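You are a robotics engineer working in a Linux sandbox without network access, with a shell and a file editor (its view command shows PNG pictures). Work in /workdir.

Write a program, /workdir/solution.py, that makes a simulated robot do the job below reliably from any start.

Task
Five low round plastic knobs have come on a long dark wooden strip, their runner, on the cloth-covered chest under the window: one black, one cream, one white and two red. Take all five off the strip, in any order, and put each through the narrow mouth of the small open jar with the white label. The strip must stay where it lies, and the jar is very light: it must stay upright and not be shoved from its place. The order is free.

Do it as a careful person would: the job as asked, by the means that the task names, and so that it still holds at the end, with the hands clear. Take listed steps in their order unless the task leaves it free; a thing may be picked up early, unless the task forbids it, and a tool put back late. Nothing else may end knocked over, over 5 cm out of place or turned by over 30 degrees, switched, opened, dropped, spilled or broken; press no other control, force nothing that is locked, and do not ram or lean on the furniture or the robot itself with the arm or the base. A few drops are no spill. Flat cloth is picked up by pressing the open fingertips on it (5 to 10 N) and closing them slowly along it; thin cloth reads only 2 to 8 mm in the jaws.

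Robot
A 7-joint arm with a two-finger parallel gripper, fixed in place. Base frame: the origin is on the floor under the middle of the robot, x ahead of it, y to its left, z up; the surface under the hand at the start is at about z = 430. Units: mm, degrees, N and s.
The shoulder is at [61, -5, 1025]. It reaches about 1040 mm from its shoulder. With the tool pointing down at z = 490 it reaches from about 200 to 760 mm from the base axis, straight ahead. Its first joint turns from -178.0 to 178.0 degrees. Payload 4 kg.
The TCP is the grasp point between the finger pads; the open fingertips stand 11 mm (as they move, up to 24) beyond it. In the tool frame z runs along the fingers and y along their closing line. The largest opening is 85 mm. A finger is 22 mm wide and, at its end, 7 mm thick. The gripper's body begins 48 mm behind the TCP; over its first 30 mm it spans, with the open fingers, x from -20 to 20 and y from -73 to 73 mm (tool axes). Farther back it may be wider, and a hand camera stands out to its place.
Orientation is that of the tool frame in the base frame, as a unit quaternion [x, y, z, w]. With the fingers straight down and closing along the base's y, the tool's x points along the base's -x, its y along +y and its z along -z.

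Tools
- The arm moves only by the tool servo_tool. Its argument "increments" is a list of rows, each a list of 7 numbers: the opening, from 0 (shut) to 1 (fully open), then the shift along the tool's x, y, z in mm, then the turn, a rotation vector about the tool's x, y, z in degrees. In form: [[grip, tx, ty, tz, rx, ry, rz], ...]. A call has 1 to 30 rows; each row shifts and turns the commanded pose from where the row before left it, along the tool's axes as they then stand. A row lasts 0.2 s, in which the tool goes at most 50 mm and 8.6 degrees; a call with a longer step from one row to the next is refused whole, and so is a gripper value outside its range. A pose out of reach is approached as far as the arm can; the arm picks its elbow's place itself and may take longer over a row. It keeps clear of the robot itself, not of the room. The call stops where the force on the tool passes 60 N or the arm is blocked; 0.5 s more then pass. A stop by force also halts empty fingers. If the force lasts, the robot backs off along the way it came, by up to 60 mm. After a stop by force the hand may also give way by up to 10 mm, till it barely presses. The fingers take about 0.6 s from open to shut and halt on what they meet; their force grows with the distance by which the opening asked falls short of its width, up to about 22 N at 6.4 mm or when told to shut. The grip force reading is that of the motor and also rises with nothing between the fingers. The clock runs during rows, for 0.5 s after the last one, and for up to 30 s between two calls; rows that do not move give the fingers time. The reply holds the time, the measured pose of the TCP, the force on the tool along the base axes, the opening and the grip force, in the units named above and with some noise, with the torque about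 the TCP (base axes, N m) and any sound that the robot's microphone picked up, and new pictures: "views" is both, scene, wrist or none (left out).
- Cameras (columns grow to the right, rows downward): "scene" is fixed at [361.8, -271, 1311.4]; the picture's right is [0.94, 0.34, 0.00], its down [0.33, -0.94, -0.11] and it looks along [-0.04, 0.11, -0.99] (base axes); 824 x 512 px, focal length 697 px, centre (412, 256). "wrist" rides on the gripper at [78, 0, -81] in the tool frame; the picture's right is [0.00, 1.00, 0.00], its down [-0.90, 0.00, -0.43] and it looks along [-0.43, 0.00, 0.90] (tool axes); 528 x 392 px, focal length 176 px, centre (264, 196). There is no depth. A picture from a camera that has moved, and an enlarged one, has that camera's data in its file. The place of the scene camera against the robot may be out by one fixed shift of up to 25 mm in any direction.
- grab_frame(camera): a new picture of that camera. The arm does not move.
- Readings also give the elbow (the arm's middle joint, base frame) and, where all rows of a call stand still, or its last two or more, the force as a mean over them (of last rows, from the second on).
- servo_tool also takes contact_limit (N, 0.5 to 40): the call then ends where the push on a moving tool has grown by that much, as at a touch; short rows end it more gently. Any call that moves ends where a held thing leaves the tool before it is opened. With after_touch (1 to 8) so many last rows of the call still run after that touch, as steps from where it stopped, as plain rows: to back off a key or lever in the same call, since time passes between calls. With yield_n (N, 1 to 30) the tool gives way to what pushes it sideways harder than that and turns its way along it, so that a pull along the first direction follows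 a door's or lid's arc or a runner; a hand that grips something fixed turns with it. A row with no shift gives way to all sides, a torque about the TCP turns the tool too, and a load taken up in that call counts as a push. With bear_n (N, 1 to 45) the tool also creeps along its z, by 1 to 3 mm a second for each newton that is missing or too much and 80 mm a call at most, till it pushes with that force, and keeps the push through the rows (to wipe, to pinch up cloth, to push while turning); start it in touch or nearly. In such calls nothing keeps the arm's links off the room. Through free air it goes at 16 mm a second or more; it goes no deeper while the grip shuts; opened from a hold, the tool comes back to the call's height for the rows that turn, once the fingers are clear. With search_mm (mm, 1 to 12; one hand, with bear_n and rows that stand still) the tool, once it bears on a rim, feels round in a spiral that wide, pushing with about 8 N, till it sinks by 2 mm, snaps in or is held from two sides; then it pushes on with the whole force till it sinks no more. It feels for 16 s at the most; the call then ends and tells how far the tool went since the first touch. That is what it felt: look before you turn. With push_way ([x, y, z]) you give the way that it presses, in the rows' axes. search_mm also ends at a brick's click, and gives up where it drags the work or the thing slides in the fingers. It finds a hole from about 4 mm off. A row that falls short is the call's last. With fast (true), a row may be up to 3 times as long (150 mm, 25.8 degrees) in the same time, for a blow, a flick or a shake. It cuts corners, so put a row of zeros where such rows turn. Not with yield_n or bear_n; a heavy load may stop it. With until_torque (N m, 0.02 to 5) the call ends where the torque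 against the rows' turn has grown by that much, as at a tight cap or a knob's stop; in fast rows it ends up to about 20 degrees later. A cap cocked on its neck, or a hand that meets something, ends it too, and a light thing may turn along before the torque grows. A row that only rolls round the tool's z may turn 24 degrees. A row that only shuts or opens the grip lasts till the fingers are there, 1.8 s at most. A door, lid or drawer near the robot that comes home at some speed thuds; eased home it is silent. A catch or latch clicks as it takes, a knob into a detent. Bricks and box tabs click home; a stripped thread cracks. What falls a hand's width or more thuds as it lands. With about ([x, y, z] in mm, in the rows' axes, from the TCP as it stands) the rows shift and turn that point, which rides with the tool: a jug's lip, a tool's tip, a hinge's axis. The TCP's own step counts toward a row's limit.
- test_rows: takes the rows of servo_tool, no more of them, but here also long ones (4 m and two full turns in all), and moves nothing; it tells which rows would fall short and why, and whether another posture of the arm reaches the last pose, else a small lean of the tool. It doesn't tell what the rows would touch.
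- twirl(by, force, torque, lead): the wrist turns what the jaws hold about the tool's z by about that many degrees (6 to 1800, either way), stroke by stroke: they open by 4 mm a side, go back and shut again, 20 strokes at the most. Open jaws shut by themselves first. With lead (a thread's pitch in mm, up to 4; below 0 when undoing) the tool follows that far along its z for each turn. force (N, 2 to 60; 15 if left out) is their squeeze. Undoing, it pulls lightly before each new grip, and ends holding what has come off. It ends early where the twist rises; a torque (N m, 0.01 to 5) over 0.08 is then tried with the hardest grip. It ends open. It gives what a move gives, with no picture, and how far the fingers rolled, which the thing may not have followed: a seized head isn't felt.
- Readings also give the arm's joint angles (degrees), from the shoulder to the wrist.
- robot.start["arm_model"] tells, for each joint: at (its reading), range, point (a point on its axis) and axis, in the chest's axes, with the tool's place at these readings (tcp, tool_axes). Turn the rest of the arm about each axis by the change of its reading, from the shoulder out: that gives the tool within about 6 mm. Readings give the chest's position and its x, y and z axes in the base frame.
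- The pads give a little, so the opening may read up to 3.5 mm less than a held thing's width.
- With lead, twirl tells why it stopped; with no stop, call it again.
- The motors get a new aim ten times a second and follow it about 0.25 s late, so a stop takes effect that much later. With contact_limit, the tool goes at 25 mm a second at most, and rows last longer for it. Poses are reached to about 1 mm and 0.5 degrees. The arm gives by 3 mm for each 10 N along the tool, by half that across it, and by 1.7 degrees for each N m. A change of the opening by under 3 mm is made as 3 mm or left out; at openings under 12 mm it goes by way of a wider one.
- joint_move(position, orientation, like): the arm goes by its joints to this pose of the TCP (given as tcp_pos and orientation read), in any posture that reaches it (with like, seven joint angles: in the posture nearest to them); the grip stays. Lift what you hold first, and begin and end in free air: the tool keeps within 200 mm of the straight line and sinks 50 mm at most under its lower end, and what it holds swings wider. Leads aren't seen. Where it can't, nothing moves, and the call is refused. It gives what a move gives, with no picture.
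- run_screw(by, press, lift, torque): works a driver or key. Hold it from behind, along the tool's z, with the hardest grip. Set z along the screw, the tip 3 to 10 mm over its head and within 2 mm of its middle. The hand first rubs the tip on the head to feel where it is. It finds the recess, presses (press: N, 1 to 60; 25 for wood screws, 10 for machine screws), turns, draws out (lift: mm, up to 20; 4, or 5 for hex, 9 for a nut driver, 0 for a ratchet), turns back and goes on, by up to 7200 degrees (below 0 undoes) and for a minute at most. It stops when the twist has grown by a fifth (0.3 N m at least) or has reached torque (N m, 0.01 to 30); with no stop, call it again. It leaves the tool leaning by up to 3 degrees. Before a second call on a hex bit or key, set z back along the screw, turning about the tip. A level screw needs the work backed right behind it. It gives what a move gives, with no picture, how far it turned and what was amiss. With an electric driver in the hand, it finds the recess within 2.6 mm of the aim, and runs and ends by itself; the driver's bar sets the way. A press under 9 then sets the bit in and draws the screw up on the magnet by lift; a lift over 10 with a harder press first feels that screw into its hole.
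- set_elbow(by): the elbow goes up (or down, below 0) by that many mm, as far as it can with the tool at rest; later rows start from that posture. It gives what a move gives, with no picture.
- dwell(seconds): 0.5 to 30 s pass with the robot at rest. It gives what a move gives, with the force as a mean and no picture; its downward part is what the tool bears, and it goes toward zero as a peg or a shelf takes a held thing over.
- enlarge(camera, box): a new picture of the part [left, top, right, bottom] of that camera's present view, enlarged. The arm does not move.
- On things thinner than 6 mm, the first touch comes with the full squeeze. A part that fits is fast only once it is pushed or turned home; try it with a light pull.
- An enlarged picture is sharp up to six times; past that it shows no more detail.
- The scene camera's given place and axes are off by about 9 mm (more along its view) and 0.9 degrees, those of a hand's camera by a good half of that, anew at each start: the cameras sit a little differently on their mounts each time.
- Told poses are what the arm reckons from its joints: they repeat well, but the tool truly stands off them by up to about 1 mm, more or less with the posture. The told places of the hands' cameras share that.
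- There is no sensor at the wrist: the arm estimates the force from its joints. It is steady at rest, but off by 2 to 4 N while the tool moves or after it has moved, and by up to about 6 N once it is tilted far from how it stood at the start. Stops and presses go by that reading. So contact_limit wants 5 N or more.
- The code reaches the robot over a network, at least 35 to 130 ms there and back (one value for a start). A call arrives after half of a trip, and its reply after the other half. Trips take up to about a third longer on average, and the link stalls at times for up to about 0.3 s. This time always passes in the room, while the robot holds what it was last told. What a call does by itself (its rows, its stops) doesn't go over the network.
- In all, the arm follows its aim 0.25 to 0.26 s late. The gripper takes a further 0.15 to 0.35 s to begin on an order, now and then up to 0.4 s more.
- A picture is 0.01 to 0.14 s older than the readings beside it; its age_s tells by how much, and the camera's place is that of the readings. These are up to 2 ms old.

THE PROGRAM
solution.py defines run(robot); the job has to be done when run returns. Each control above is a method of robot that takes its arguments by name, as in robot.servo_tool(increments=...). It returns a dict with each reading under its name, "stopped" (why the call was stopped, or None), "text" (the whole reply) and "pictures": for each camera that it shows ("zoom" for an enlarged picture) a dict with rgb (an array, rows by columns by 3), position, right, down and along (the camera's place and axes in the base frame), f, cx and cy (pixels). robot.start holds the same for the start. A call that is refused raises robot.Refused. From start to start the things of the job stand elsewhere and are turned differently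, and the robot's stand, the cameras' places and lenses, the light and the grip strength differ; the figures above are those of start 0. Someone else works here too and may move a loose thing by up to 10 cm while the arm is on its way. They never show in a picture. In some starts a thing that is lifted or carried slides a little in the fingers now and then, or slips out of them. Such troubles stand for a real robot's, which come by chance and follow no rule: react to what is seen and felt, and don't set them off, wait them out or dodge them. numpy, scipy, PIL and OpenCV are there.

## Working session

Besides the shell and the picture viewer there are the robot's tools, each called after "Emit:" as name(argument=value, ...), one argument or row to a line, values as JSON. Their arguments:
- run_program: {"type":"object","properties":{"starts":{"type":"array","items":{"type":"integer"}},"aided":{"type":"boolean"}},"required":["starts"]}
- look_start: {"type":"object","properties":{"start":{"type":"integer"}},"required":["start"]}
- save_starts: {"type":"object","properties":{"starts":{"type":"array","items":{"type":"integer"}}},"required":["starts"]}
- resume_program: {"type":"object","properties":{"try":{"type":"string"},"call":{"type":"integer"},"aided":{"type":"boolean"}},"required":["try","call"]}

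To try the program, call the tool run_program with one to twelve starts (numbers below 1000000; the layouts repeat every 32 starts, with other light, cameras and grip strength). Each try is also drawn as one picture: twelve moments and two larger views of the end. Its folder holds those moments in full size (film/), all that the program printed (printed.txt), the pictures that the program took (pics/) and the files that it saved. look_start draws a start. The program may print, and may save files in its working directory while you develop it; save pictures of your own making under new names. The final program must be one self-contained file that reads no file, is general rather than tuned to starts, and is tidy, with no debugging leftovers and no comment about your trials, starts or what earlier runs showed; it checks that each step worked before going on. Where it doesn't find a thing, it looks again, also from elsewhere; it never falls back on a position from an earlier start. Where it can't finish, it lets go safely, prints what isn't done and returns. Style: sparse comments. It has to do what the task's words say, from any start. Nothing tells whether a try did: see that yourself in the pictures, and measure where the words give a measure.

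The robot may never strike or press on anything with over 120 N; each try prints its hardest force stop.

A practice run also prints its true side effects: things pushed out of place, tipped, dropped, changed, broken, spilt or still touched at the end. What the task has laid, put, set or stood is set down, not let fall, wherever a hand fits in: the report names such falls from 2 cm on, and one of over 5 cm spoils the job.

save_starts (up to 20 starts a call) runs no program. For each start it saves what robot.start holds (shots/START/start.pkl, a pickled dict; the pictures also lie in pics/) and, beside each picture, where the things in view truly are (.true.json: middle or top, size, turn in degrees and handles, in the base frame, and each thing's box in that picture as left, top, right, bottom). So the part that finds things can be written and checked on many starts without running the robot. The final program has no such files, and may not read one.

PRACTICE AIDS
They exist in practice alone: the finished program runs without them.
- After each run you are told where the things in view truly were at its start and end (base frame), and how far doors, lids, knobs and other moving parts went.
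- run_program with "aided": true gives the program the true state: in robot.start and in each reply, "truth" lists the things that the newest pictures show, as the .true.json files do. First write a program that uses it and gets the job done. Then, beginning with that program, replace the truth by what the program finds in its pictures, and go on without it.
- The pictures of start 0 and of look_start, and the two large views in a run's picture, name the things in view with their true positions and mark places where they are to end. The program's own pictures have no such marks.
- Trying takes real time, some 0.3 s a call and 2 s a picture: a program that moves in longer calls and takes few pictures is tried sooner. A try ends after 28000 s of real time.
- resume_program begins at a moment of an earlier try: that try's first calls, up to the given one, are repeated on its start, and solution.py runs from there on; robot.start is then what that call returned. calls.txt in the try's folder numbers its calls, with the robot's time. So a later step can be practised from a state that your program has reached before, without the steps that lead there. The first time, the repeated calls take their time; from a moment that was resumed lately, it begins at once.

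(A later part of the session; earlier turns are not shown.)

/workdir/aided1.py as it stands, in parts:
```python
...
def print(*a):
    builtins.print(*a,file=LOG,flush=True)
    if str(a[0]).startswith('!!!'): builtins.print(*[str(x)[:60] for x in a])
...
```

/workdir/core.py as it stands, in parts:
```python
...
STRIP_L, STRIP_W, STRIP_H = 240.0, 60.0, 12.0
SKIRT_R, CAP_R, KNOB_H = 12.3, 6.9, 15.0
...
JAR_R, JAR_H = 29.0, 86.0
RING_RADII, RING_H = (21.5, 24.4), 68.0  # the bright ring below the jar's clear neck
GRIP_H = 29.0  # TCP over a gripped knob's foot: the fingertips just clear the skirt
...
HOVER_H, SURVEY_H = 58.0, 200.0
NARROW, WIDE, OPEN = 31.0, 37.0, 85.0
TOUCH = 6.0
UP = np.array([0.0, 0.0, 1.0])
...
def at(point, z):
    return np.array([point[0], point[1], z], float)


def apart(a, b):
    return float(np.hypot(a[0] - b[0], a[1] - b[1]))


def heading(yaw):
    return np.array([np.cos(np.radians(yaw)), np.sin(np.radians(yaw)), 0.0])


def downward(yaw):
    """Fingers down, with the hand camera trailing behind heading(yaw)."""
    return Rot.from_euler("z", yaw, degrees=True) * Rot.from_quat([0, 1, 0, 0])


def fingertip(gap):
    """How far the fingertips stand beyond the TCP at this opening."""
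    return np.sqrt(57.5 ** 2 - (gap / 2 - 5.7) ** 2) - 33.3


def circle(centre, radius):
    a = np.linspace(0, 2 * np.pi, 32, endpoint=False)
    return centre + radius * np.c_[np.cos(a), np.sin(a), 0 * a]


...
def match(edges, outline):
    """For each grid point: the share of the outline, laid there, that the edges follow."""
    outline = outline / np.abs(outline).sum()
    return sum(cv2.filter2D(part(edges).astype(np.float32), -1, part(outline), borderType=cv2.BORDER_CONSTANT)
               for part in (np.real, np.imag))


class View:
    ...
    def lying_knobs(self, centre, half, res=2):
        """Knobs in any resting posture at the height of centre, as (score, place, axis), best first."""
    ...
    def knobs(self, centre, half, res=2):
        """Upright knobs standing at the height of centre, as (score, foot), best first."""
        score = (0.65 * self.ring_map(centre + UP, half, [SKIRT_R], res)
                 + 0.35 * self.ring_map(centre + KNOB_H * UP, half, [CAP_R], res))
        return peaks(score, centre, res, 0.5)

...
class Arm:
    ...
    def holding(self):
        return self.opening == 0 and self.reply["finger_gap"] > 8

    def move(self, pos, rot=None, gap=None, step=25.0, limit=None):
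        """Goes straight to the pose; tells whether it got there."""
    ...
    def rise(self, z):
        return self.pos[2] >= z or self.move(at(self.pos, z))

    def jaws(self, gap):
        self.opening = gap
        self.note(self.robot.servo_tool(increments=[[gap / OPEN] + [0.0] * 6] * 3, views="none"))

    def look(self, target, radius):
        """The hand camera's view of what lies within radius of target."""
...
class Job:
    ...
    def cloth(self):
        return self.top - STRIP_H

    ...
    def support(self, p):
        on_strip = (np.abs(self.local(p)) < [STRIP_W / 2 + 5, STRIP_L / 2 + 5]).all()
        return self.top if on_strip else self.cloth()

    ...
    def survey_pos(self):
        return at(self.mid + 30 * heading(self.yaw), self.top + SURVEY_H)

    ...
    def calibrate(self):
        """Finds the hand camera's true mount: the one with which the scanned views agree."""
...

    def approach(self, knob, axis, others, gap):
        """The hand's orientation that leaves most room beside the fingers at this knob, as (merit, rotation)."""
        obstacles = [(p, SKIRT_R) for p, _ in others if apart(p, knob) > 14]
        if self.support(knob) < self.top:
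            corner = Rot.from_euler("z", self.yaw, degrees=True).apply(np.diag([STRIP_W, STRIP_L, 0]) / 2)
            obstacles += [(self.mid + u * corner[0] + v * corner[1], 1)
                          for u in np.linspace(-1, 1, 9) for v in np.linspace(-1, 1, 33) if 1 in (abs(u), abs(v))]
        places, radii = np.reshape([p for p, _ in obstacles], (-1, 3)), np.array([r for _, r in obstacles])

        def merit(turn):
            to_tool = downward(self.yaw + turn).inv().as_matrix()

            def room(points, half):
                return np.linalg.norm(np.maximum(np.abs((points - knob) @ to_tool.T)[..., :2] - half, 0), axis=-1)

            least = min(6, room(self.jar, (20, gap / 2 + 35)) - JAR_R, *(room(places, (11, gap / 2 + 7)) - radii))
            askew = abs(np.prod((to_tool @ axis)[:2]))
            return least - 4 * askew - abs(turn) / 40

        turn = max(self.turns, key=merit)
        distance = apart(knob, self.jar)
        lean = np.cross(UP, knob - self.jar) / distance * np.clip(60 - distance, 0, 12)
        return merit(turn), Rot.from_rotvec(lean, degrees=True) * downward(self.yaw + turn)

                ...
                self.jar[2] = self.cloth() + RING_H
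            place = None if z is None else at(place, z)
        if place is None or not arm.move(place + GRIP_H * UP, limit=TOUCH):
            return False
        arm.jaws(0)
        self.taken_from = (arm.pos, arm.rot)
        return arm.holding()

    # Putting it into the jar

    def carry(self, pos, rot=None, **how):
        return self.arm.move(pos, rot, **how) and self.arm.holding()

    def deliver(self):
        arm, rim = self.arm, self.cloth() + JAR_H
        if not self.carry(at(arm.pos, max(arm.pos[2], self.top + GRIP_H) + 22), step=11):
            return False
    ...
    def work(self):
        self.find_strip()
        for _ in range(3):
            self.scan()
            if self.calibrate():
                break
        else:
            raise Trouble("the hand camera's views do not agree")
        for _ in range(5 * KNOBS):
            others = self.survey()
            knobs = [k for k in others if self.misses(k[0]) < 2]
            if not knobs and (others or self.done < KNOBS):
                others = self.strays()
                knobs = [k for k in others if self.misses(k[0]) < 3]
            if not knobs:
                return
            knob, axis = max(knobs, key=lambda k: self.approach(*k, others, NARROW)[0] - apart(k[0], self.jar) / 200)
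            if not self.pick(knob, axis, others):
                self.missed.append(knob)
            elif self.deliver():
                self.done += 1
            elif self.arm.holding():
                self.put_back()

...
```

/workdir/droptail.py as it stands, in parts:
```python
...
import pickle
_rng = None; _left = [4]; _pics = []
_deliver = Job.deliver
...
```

```bash
cd /workdir; grep -B2 "^pick False (array(\[ 525" runs/013_start106/log.txt | cut -c1-170; echo; grep -B2 "^pick False (array(\[ 414" runs/013_start109/log.txt | cut -c1-170; grep -B4 "^feel None" runs/013_start109/log.txt | cut -c1-170; sed -n '/^class Job/,$p' core.py | head -150
```

```text
move [ 525.4 -252.6  562. ] True t226.3 e[-0.  -0.  -0.2] g30.7 F[-0.7, -1.2, -1.1] j7 92.6  
move [ 525.4 -252.6  488. ] False t228.4 e[ 0.5  0.4 45.7] g30.7 F[-1.5, 0.1, -1.9] j7 91.9 stopped in row 2: the force on the tool changed by 
pick False (array([ 525.4, -252.6,  430. ]),) jar [ 480.6 -308.1  498. ] top 442.0 yaw -45.4
--
move [ 525.5 -252.4  562. ] True t238.1 e[-0.1  0.3 -0.8] g30.7 F[-0.5, -1.2, 0.6] j7 91.4  
move [ 525.5 -252.4  488. ] False t240.4 e[-0.5  0.3 40.5] g30.7 F[-2.3, -0.3, -1.4] j7 89.8 stopped in row 2: the force on the tool changed by 
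pick False (array([ 525.5, -252.4,  430. ]),) jar [ 480.6 -307.8  498. ] top 442.0 yaw -45.4
--
move [ 525.2 -253.1  562. ] True t314.1 e[-0.  -0.   0.3] g30.7 F[-0.7, -0.9, -1.2] j7 89.1  
move [ 525.2 -253.1  488. ] False t316.3 e[ 0.4  0.1 44.3] g30.7 F[-0.7, -1.4, 0.7] j7 88.7 stopped in row 2: the force on the tool changed by 
pick False (array([ 525.2, -253.1,  430. ]),) jar [ 480.7 -308.1  498. ] top 442.0 yaw -45.4

TRUTH survey [([538.0, -162.0, 449.0], 0), ([517.0, -343.0, 473.0], 0), ([504.0, -196.0, 449.0], 0), ([470.0, -230.0, 449.0], 0), ([413.0, -369.0, 437.0], 0), ([402.0, -2
move [ 414.6 -370.1  561.7] False t81.5 e[14.7 22.  15.1] g30.8 F[1.7, -0.2, -1.0] j7 -142.8 stopped in row 7: the force on the tool changed by 
pick False (array([ 414.6, -370.1,  429.7]),) jar [ 518.3 -343.9  497.7] top 441.7 yaw -44.9
--
TRUTH survey [([538.0, -162.0, 449.0], 0), ([517.0, -343.0, 473.0], 0), ([504.0, -196.0, 449.0], 0), ([470.0, -230.0, 449.0], 0), ([413.0, -369.0, 437.0], 0), ([402.0, -2
move [ 414.4 -370.   561.7] False t91.0 e[15.  21.7 13.6] g30.8 F[0.0, -0.3, -0.9] j7 -142.1 stopped in row 7: the force on the tool changed by 
pick False (array([ 414.4, -370. ,  429.7]),) jar [ 518.1 -343.7  497.7] top 441.7 yaw -44.9
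--
strays [([435.4, -327.9, 429.7], 110), ([414.7, -369.7, 429.7], 0), ([533.3, -282.3, 429.7], 0), ([546.8, -286.9, 429.7], 0)] jar [ 518.1 -343.6  497.7]
move [ 414.7 -369.7  561.7] False t227.5 e[14.3 21.5 14.4] g30.8 F[-0.7, 0.1, 0.6] j7 -139.5 stopped in row 7: the force on the tool changed by 
pick False (array([ 414.7, -369.7,  429.7]),) jar [ 518.1 -343.6  497.7] top 441.7 yaw -44.9
move [ 544.5 -286.1  487.7] True t196.3 e[-0.   0.3  0.4] g37.2 F[0.5, -0.4, 0.5] j7 -111.0  
move [ 544.5 -286.1  468.5] True t197.9 e[-0.6 -0.5 -0.5] g37.2 F[0.3, 0.4, 1.4] j7 -111.2  
move [ 544.5 -286.1  438.5] False t199.9 e[ 1.   0.7 26.3] g37.2 F[-1.7, 0.3, -1.2] j7 -111.5 stopped in row 7: the force on the tool changed by 
move [ 545.5 -285.4  472.8] True t200.9 e[-1.4 -1.5  0.6] g37.2 F[1.0, -1.1, -0.4] j7 -111.1  
feel None (array([ 544.5, -286.1,  429.7]),) jar [ 518.3 -344.   497.7] top 441.7 yaw -44.9
--
move [ 527.6 -281.2  487.7] True t255.0 e[ 0.3 -0.7  0.5] g37.2 F[1.1, -1.8, 0.1] j7 -85.9  
move [ 527.6 -281.2  468.5] True t256.6 e[-0.7  0.7 -0.7] g37.2 F[-0.5, 0.7, 1.1] j7 -85.8  
move [ 527.6 -281.2  438.5] False t258.1 e[ 0.4 -0.  29.1] g37.2 F[-1.7, -0.5, 0.5] j7 -85.8 stopped in row 5: the force on the tool changed by 
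move [ 528.  -281.2  475.6] True t259.1 e[-0.7  0.1 -0.2] g37.2 F[0.8, 0.5, -1.5] j7 -85.7  
feel None (array([ 527.6, -281.2,  429.7]),) jar [ 518.3 -343.8  497.7] top 441.7 yaw -44.9
--
move [ 525.  -285.6  487.7] True t283.5 e[-0.6 -0.3  0.9] g37.2 F[0.9, 0.1, 0.9] j7 -164.6  
move [ 525.  -285.6  468.5] True t285.1 e[ 0.3  0.1 -0.7] g37.2 F[0.6, -0.3, 1.7] j7 -165.1  
move [ 525.  -285.6  438.5] False t286.6 e[ 0.9  0.6 29.3] g37.2 F[1.3, -1.1, 2.3] j7 -165.1 stopped in row 4: the force on the tool changed by 
move [ 525.9 -285.   475.8] True t288.4 e[-1.3  0.2 -0.4] g37.2 F[1.9, -1.0, 0.6] j7 -164.8  
feel None (array([ 525. , -285.6,  429.7]),) jar [ 518.1 -343.8  497.7] top 441.7 yaw -44.9
class Job:
    def __init__(self, robot):
        self.robot = robot
        self.arm = Arm(robot)
        self.top = TOLD_SURFACE + STRIP_H
        self.felt = False
        self.done = 0
        self.mid = self.yaw = self.jar = self.taken_from = None
        self.turns = [0]
        self.scanned = []
        self.missed = []

    def cloth(self):
        return self.top - STRIP_H

    def local(self, p):
        """How far a place lies from the strip's middle: across it (away from the robot) and along it."""
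        return Rot.from_euler("z", -self.yaw, degrees=True).apply(p - self.mid)[..., :2]

    def support(self, p):
        on_strip = (np.abs(self.local(p)) < [STRIP_W / 2 + 5, STRIP_L / 2 + 5]).all()
        return self.top if on_strip else self.cloth()

    def in_work_area(self, p, margin=0):
        """The hand keeps to the ground that the strip and the jar span."""
        (across, along), (jar_across, _) = self.local(p), self.local(self.jar)
        return -75 - margin < across < max(jar_across, 0) + 35 + margin and abs(along) < 170 + margin

    def focus(self):
        return at(self.mid + 55 * heading(self.yaw), self.top)

    def survey_pos(self):
        return at(self.mid + 30 * heading(self.yaw), self.top + SURVEY_H)

    def travel(self, pos, rot=None, gap=None, limit=None):
        if not any(self.arm.move(pos, rot, gap, limit=guard) for guard in (limit, 10)):
            raise Trouble("the hand's way is blocked")

    # Finding the strip, the jar and the knobs

    def take_row(self, view, heights, res):
        """Takes the strip's place and direction from the row of knobs, if the view shows one."""
        rows = [best_row(view.knobs(view.ground(view.middle, z), 500 // res, res)) for z in heights]
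        score, a, b = max(rows, key=lambda row: row[0])
        if score:
            self.mid = (a + b) / 2
            across = np.cross(b - a, UP)
            across *= np.sign(across @ self.mid)
            self.yaw = np.degrees(np.arctan2(across[1], across[0]))
        return score > 0

    def overviews(self):
        """Wide views of the room: the fixed camera's first, then both with the hand elsewhere."""
        yield View(self.robot.start["pictures"]["scene"])
        home, rot = self.arm.pos, self.arm.rot
        inward = -100 * at(home, 0) / np.hypot(*home[:2])
        for shift in (0 * UP, inward, inward + np.cross(UP, inward), inward - np.cross(UP, inward)):
            self.arm.move(home + shift, rot, limit=12)
            yield self.arm.look(at(self.arm.pos, self.top), 300)
            yield View(self.robot.grab_frame(camera="scene")["pictures"]["scene"])

    def find_strip(self):
        cruise = max(self.arm.pos[2], self.top + 320)
        for view in self.overviews():
            if not self.take_row(view, [self.top], res=1):
                continue
            self.arm.rise(cruise)
            self.travel(at(self.mid, cruise), downward(self.yaw), OPEN, limit=15)
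            self.travel(self.survey_pos(), limit=15)
            if self.take_row(self.arm.look(self.focus(), 150), self.top + np.arange(-64, 65, 8), res=2):
                # A single view tells the height only roughly.
                if abs(self.mid[2] - self.top) > 24:
                    self.top = self.mid[2]
                return
            self.arm.rise(cruise)
        raise Trouble("the strip with the knobs was not found")

    def scan(self):
        """Views of the work with the hand turned three ways, each kept with its pose."""
        least, most = self.arm.turn_room()
        self.scanned = []
        for turn, drop in ((min(45, most), 50), (max(-45, least), 50), (0, 0)):
            self.arm.move(self.survey_pos() - drop * UP, downward(self.yaw + turn), OPEN)
            self.scanned.append((self.arm.pos, self.arm.rot, self.arm.look(self.focus(), 165)))

    def calibrate(self):
        """Finds the hand camera's true mount: the one with which the scanned views agree."""
        views = [view for _, _, view in self.scanned]

        def misfit(fix):
            for view in views:
                view.mount(fix)
            places = [np.array([view.ground(pixel, p[2])[:2] for view, pixel in seen]) for p, seen in marks]
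            return np.concatenate([(q - q.mean(0)).ravel() / 0.3 for q in places] + [fix[:3] / 15, fix[3:] / 0.6])

        for _ in range(2):
            marks = []
            for view in views:
                jars = view.jars(at(self.focus(), self.cloth() + RING_H), 170)
                for _, p in view.knobs(self.focus(), 170) + jars[:1]:
                    mark = next((m for m in marks if np.linalg.norm(m[0] - p) < 22), None)
                    if mark is None:
                        marks.append(mark := (p, []))
                    mark[1].append((view, view.project(p)))
            marks = [m for m in marks if len(m[1]) > 1]
            if len(marks) < 3:
                return False
            self.arm.fix = least_squares(misfit, self.arm.fix, loss="soft_l1").x
            errors = misfit(self.arm.fix)
        return np.median(np.abs(errors)) < 3 and self.take_row(views[-1], [self.top], res=2)

    def find_jar(self, view):
        jars = view.jars(at(self.mid if self.jar is None else self.jar, self.cloth() + RING_H), 250)
        if jars:
            self.jar = jars[0][1]
        return bool(jars)

    def search_jar(self):
        """Looks for the jar from over the strip, with the hand turned and at two heights."""
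        for height in (SURVEY_H, SURVEY_H + 100):
            for turn in (0, -40, 40):
                self.arm.move(at(self.survey_pos(), self.top + height), downward(self.yaw + turn), limit=15)
                if self.find_jar(self.arm.look(at(self.arm.pos + 60 * heading(self.yaw + turn), self.top), 250)):
                    return
        raise Trouble("the jar was not found")

    def survey(self):
        """Looks over the work; gives (place, axis) of the upright knobs outside the jar."""
        self.arm.rise(self.top + 125)
        self.travel(self.survey_pos(), downward(self.yaw), OPEN)
        self.turns = [t for t in range(-90, 91, 10) if t == 0 or np.clip(t, *self.arm.turn_room()) == t]
        view = self.arm.look(self.focus(), 165)
        if not self.find_jar(view):
            self.search_jar()
        return [(p, UP) for z in (self.top, self.cloth()) for _, p in view.knobs(at(self.focus(), z), 200)
                if self.support(p) == z and self.in_work_area(p) and apart(p, self.jar) > JAR_R + 5]

    def strays(self):
        """Repeats the scan; gives (place, axis) of knobs in any posture where the first scan showed none."""
        tiles = [at(self.focus() + [x, y, 0], self.cloth()) for x in range(-240, 241, 60) for y in range(-240, 241, 60)]
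        found = []
        for pos, rot, before in self.scanned:
            self.arm.move(pos, rot, OPEN)
            view = self.arm.look(self.focus(), 165)
            rough = [p for tile in tiles if self.in_work_area(tile, 40) for _, p, _ in view.lying_knobs(tile, 32, res=1)]
            for p in rough:
                if self.in_work_area(p) and apart(p, self.jar) > JAR_R + 5:
                    for score, q, axis in view.lying_knobs(at(p, self.support(p)), 10)[:1]:
                        earlier = [s for s, _, a in before.lying_knobs(q, 3) if self.support(q) < self.top]
                        if score > max(0.55, 0.15 + max(earlier, default=0)):
```

```bash
cd /workdir; python - <<'E'
s=open('core.py').read()
def rep(a,b,n=1):
    global s
    assert s.count(a)>=1,a
    s=s.replace(a,b,n)
rep('''def downward(yaw):
    """Fingers down, with the hand camera trailing behind heading(yaw)."""
    return Rot.from_euler("z", yaw, degrees=True) * Rot.from_quat([0, 1, 0, 0])
''','''def downward(yaw, lean=0):
    """Fingers down, with the hand camera trailing behind heading(yaw); the hand leans toward the camera."""
    return Rot.from_euler("yz", [180 - lean, yaw], degrees=True)
''')
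rep('''def circle(centre, radius):''','''def room(points, tcp, rot, gap):
    """The least distance between these points and the hand's outline, below 0 if one is inside it."""
    x, y, z = rot.inv().apply(points - tcp).T
    half_x = np.where((z < -55) & (x > 0), 105, np.interp(-z, [0, 15], [11, 20]))
    half_y = gap / 2 + np.interp(-z, [0, 70], [7, 50])
    return np.maximum(np.abs(x) - half_x, np.abs(y) - half_y).min()


def grip_point(knob, rot):
    """The TCP's place for taking a knob: its skirt then lies on the tool's axis."""
    return at(knob - 25 * rot.apply(UP), knob[2] + GRIP_H)


def circle(centre, radius):''')
a=s.index('    def approach(self'); b=s.index('    # Putting it into')
s=s[:a]+'''    def standing(self, knob, axis):
        return axis[2] > 0.9 and self.support(knob) == self.top

    def approach(self, knob, axis, others):
        """The best way to come at a knob, as (merit, orientation, opening)."""
        gap = NARROW if self.felt and self.standing(knob, axis) else WIDE
        obstacles = [circle(at(self.jar, self.cloth() + h), JAR_R if h < RING_H else RING_RADII[1])
                     for h in (10, 35, 55, RING_H, JAR_H)]
        obstacles += [circle(p + 5 * UP, SKIRT_R) for p, _ in others if apart(p, knob) > 14]
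        leans = [0]
        if self.support(knob) < self.top:
            leans = [0, 10, 20, -10, -20]
            across, along = heading(self.yaw) * STRIP_W / 2, heading(self.yaw + 90) * STRIP_L / 2
            obstacles += [self.mid + u * across + np.linspace(-along, along, 49) for u in np.linspace(-1, 1, 9)]
        obstacles = np.vstack(obstacles)

        def option(turn, lean):
            rot = downward(self.yaw + turn, lean)
            tcp = grip_point(knob, rot)
            merit = min(6, room(obstacles, tcp, rot, gap)) - abs(turn) / 40 - abs(lean) / 10
            merit -= 4 * abs(np.prod(downward(self.yaw + turn).inv().apply(axis)[:2]))
            if len(leans) > 1:
                # Only the air over the strip is known to be free, so the wrist keeps near it.
                away = apart(tcp - 150 * rot.apply(UP), self.survey_pos())
                merit -= 0.08 * min(max(away - 40, 0), 200)
            return merit, rot, gap

        return max((option(turn, lean) for turn in self.turns for lean in leans), key=lambda o: o[0])

    def feel(self, tcp):
        """Lowers the open fingers round a knob until they touch; gives the height of what it lies on."""
        ahead = self.arm.rot.apply(UP)
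        tip = -ahead[2] * fingertip(WIDE) + 11 * np.hypot(*ahead[:2])
        expected = tcp[2] - GRIP_H
        above, below = (18, 14) if self.felt else (25, 40)
        if not self.arm.move(at(tcp, expected + tip + above), limit=TOUCH):
            return None
        if self.arm.move(at(tcp, expected + tip - below), step=1.2, limit=TOUCH):
            return None
        z = self.arm.pos[2] - tip
        self.arm.move(self.arm.pos + 8 * UP)
        return None if self.felt and z > expected + 8 else z

    def hover(self, knob, rot, gap):
        """Brings the hand over a knob; tells whether it got there without touching anything."""
        tcp = grip_point(knob, rot)
        if apart(self.arm.pos, tcp) > 15 or (self.arm.rot.inv() * rot).magnitude() > 0.1:
            self.arm.rise(self.top + 120)
            if not self.arm.move(at(tcp, self.top + 120), rot, gap, limit=None if knob[2] > self.top - 1 else 8):
                return False
        return self.arm.move(at(tcp, knob[2] + HOVER_H), rot, gap, limit=8)

    def pick(self, knob, axis, others):
        arm = self.arm
        if not self.hover(knob, *self.approach(knob, axis, others)[1:]):
            return False
        view = arm.look(knob + 5 * UP, 45)
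        seen = [(score, p, UP) for score, p in view.knobs(knob, 30) if apart(p, knob) < 12 and score > 0.55]
        seen = seen or view.lying_knobs(knob, 12)
        if not seen:
            return False
        _, knob, axis = seen[0]
        _, rot, gap = self.approach(knob, axis, others)
        if not self.hover(knob, rot, gap):
            return False
        if gap == WIDE:
            z = self.feel(grip_point(knob, rot))
            if z is None:
                return False
            if self.standing(knob, axis):
                self.top, self.felt = z, True
                self.calibrate()
                self.jar[2] = self.cloth() + RING_H
            knob = at(knob, z)
        if not arm.move(grip_point(knob, rot), limit=TOUCH):
            return False
        arm.jaws(0)
        self.taken_from = (arm.pos, arm.rot)
        return arm.holding()

'''+s[b:]
rep('self.approach(*k, others, NARROW)[0]','self.approach(*k, others)[0]')
open('core.py','w').write(s)
E
python - <<'E'
import sys; sys.path.insert(0,'/workdir')
from core import *
print(downward(-45).as_quat(), (Rot.from_euler("z", -45, degrees=True) * Rot.from_quat([0, 1, 0, 0])).as_quat(), downward(0,20).apply(UP), downward(0,20).apply([78,0,-81]))
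E
sed -i 's/_left = \[4\]/_left = [3]/' droptail.py
cat core.py devtail.py droptail.py > solution.py; python -c "import solution"; rm -f log.txt
```

```text
[ 3.82683432e-01  9.23879533e-01 -2.34326020e-17  5.65713056e-17] [0.38268343 0.92387953 0.         0.        ] [ 0.34202014  0.         -0.93969262] [-100.99965603    0.           49.4375311 ]
```

Emit:
run_program(
  starts=[106,109],
  aided=true,
)

```text
start 106: the program ran to its end; ended at 351 s after 200 calls; force stops 0; side effects: none; picture: runs/014_start106/film.png
truly, at the start (base frame, mm): spare knob middle [503.0, -126.0, 449.0], turned -45.0 degrees; small jar middle [481.0, -308.0, 473.0], turned -134.0 degrees; spare knob middle [469.0, -160.0, 449.0], turned -45.0 degrees; spare knob middle [435.0, -194.0, 449.0], turned -45.0 degrees; spare knob middle [401.0, -228.0, 449.0], turned -45.0 degrees; spare knob middle [367.0, -262.0, 449.0], turned -45.0 degrees; green amp power switch middle [748.0, 274.0, 543.0], turned to 12.0 degrees (shut -12.0, open 12.0); manuscript book middle [715.0, -204.0, 743.0], turned -116.0 degrees; hygrometer middle [760.0, 37.0, 496.0], turned -127.0 degrees; green amp notch knob middle [769.0, 350.0, 542.0], turned to 0.0 degrees (shut 0.0, open 300.0); music stand middle [763.0, -227.0, 692.0], turned -116.0 degrees
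truly, at the end (base frame, mm): spare knob middle [496.0, -310.0, 443.0], turned -177.0 degrees; small jar middle [481.0, -308.0, 473.0], turned -134.0 degrees; spare knob middle [473.0, -318.0, 441.0], turned 8.0 degrees; spare knob middle [477.0, -293.0, 443.0], turned 70.0 degrees; spare knob middle [469.0, -307.0, 455.0], turned 83.0 degrees; spare knob middle [488.0, -299.0, 461.0], turned -180.0 degrees; dry fingerboard middle [435.0, -194.0, 436.0], turned -135.0 degrees; effects board down footswitch middle [473.0, -456.0, 510.0], slid to -0.0 (shut 0.0, open 3.0); manuscript book middle [715.0, -204.0, 743.0], turned -116.0 degrees; music stand middle [763.0, -227.0, 692.0], turned -116.0 degrees; mouse mat middle [676.0, -174.0, 440.0], turned -118.0 degrees; coiled string middle [583.0, -376.0, 433.0], turned -135.0 degrees; effects board up footswitch middle [388.0, -500.0, 510.0], slid to -0.0 (shut 0.0, open 3.0); small jar lid middle [566.0, -453.0, 439.0], turned -134.0 degrees; computer mouse middle [726.0, -200.0, 452.0], turned -100.0 degrees; laptop space bar middle [285.0, -504.0, 743.0], slid to -0.0 (shut 0.0, open 2.0)
truly, parts that move: green amp power switch turns from -12 (shut) to 12 (open) degrees: 12 at the start, 12 to 12 on the way, 12 at the end; green amp notch knob turns from 0 (shut) to 300 (open) degrees: 0 at the start, 0 to 0 on the way, 0 at the end; laptop space bar slides from 0 (shut) to 2 (open) mm: -0 at the start, -0 to -0 on the way, -0 at the end; laptop record key slides from 0 (shut) to 2 (open) mm: -0 at the start, -0 to -0 on the way, -0 at the end; effects board down footswitch slides from 0 (shut) to 3 (open) mm: -0 at the start, -0 to -0 on the way, -0 at the end; effects board up footswitch slides from 0 (shut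) to 3 (open) mm: -0 at the start, -0 to -0 on the way, -0 at the end; effects board rhythm footswitch slides from 0 (shut) to 3 (open) mm: -0 at the start, -0 to -0 on the way, -0 at the end; effects board drive knob turns from 0 (shut) to 300 (open) degrees: 150 at the start, 150 to 150 on the way, 150 at the end
All five knobs are in the jar.

start 109: the program ran to its end; ended at 246 s after 143 calls; force stops 0; side effects: none; picture: runs/014_start109/film.png
truly, at the start (base frame, mm): spare knob middle [538.0, -162.0, 449.0], turned -45.0 degrees; small jar middle [517.0, -343.0, 473.0], turned -134.0 degrees; spare knob middle [504.0, -196.0, 449.0], turned -45.0 degrees; spare knob middle [470.0, -230.0, 449.0], turned -45.0 degrees; spare knob middle [436.0, -264.0, 449.0], turned -45.0 degrees; spare knob middle [402.0, -298.0, 449.0], turned -45.0 degrees; laptop space bar middle [320.0, -539.0, 743.0], slid to -0.0 (shut 0.0, open 2.0); laptop middle [300.0, -584.0, 743.0], turned -153.0 degrees; effects board up footswitch middle [424.0, -535.0, 510.0], slid to -0.0 (shut 0.0, open 3.0); effects board down footswitch middle [508.0, -492.0, 510.0], slid to -0.0 (shut 0.0, open 3.0); effects cable middle [529.0, -615.0, 567.0]; effects board depth knob middle [460.0, -634.0, 520.0], turned to 150.0 degrees (shut 0.0, open 300.0); laptop stand middle [313.0, -650.0, 602.0], turned -153.0 degrees; effects board rate knob middle [489.0, -623.0, 521.0], turned to 150.0 degrees (shut 0.0, open 300.0); effects board level knob middle [520.0, -608.0, 521.0], turned to 150.0 degrees (shut 0.0, open 300.0); effects board tone knob middle [545.0, -590.0, 520.0], turned to 150.0 degrees (shut 0.0, open 300.0)
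truly, at the end (base frame, mm): spare knob middle [505.0, -349.0, 441.0], turned -78.0 degrees; small jar middle [517.0, -343.0, 473.0], turned -135.0 degrees; spare knob middle [528.0, -339.0, 441.0], turned -43.0 degrees; spare knob middle [510.0, -330.0, 447.0], turned 159.0 degrees; spare knob middle [520.0, -356.0, 448.0], turned -51.0 degrees; spare knob middle [325.0, -390.0, 439.0], turned -46.0 degrees; dry fingerboard middle [470.0, -230.0, 436.0], turned -135.0 degrees; effects board down footswitch middle [508.0, -492.0, 510.0], slid to -0.0 (shut 0.0, open 3.0); manuscript book middle [750.0, -239.0, 743.0], turned -116.0 degrees; music stand middle [799.0, -263.0, 692.0], turned -116.0 degrees; mouse mat middle [711.0, -209.0, 440.0], turned -118.0 degrees; coiled string middle [618.0, -412.0, 433.0], turned -135.0 degrees; effects board up footswitch middle [424.0, -535.0, 510.0], slid to -0.0 (shut 0.0, open 3.0); small jar lid middle [601.0, -489.0, 439.0], turned -134.0 degrees; computer mouse middle [762.0, -235.0, 452.0], turned -100.0 degrees; laptop space bar middle [320.0, -539.0, 743.0], slid to -0.0 (shut 0.0, open 2.0)
truly, parts that move: laptop space bar slides from 0 (shut) to 2 (open) mm: -0 at the start, -0 to -0 on the way, -0 at the end; effects board up footswitch slides from 0 (shut) to 3 (open) mm: -0 at the start, -0 to -0 on the way, -0 at the end; effects board down footswitch slides from 0 (shut) to 3 (open) mm: -0 at the start, -0 to -0 on the way, -0 at the end; effects board depth knob turns from 0 (shut) to 300 (open) degrees: 150 at the start, 150 to 150 on the way, 150 at the end; effects board rate knob turns from 0 (shut) to 300 (open) degrees: 150 at the start, 150 to 150 on the way, 150 at the end; effects board level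 knob turns from 0 (shut) to 300 (open) degrees: 150 at the start, 150 to 150 on the way, 150 at the end; effects board tone knob turns from 0 (shut) to 300 (open) degrees: 150 at the start, 150 to 150 on the way, 150 at the end; effects board drive knob turns from 0 (shut) to 300 (open) degrees: 150 at the start, 150 to 150 on the way, 150 at the end
Not done: 1 of the 5 knobs did not get into the jar as far as could be seen.
```

```bash
cd /workdir; cat core.py devtail.py > solution.py; python -c "import solution"; rm -f log.txt; cat > sm.py <<'E'
import sys,glob,re
for d in sorted(glob.glob('runs/%s_*'%sys.argv[1])):
    L=open(d+'/log.txt').read().split('\n'); ev=[]; since=None
    close=[float(x) for l in L if l.startswith('close ') for x in re.findall(r'\[\((0\.\d+)',l)[:1]]
    jar=[float(x) for l in L if l.startswith('jars 45') for x in re.findall(r'\[\((0\.\d+)',l)[:1]]
    gaps=[]
    for i,l in enumerate(L):
        if l.startswith('pick True'): since=i
        if l.startswith('pick False'): ev.append('miss')
        if l.startswith('strays'): ev.append(l[:70])
        if l.startswith(('search_jar','put_back')): ev.append(l[:10])
        if l.startswith('deliver False'):
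            m=[x for x in L[since:i] if x.startswith('move')]; ev.append('SLIP move%d %s'%(len(m),re.sub(r' F\[.*','',m[-1][5:])))
        if l.startswith('jaws (np.float') or re.match(r'jaws \(\d\d',l): gaps.append(round(float(re.findall(r'[\d.]+',l.split(',')[0].replace('float64',''))[-1])-8,1))
    print(d[-3:],'top',[re.findall(r'top ([\d.]+)',l)[0] for l in L if l.startswith('calib')][-1:],'close>=',min(close,default=0),'jar>=',min(jar,default=0),'gap>=',min(gaps,default=0),ev)
E
```

```text
(no output)
```

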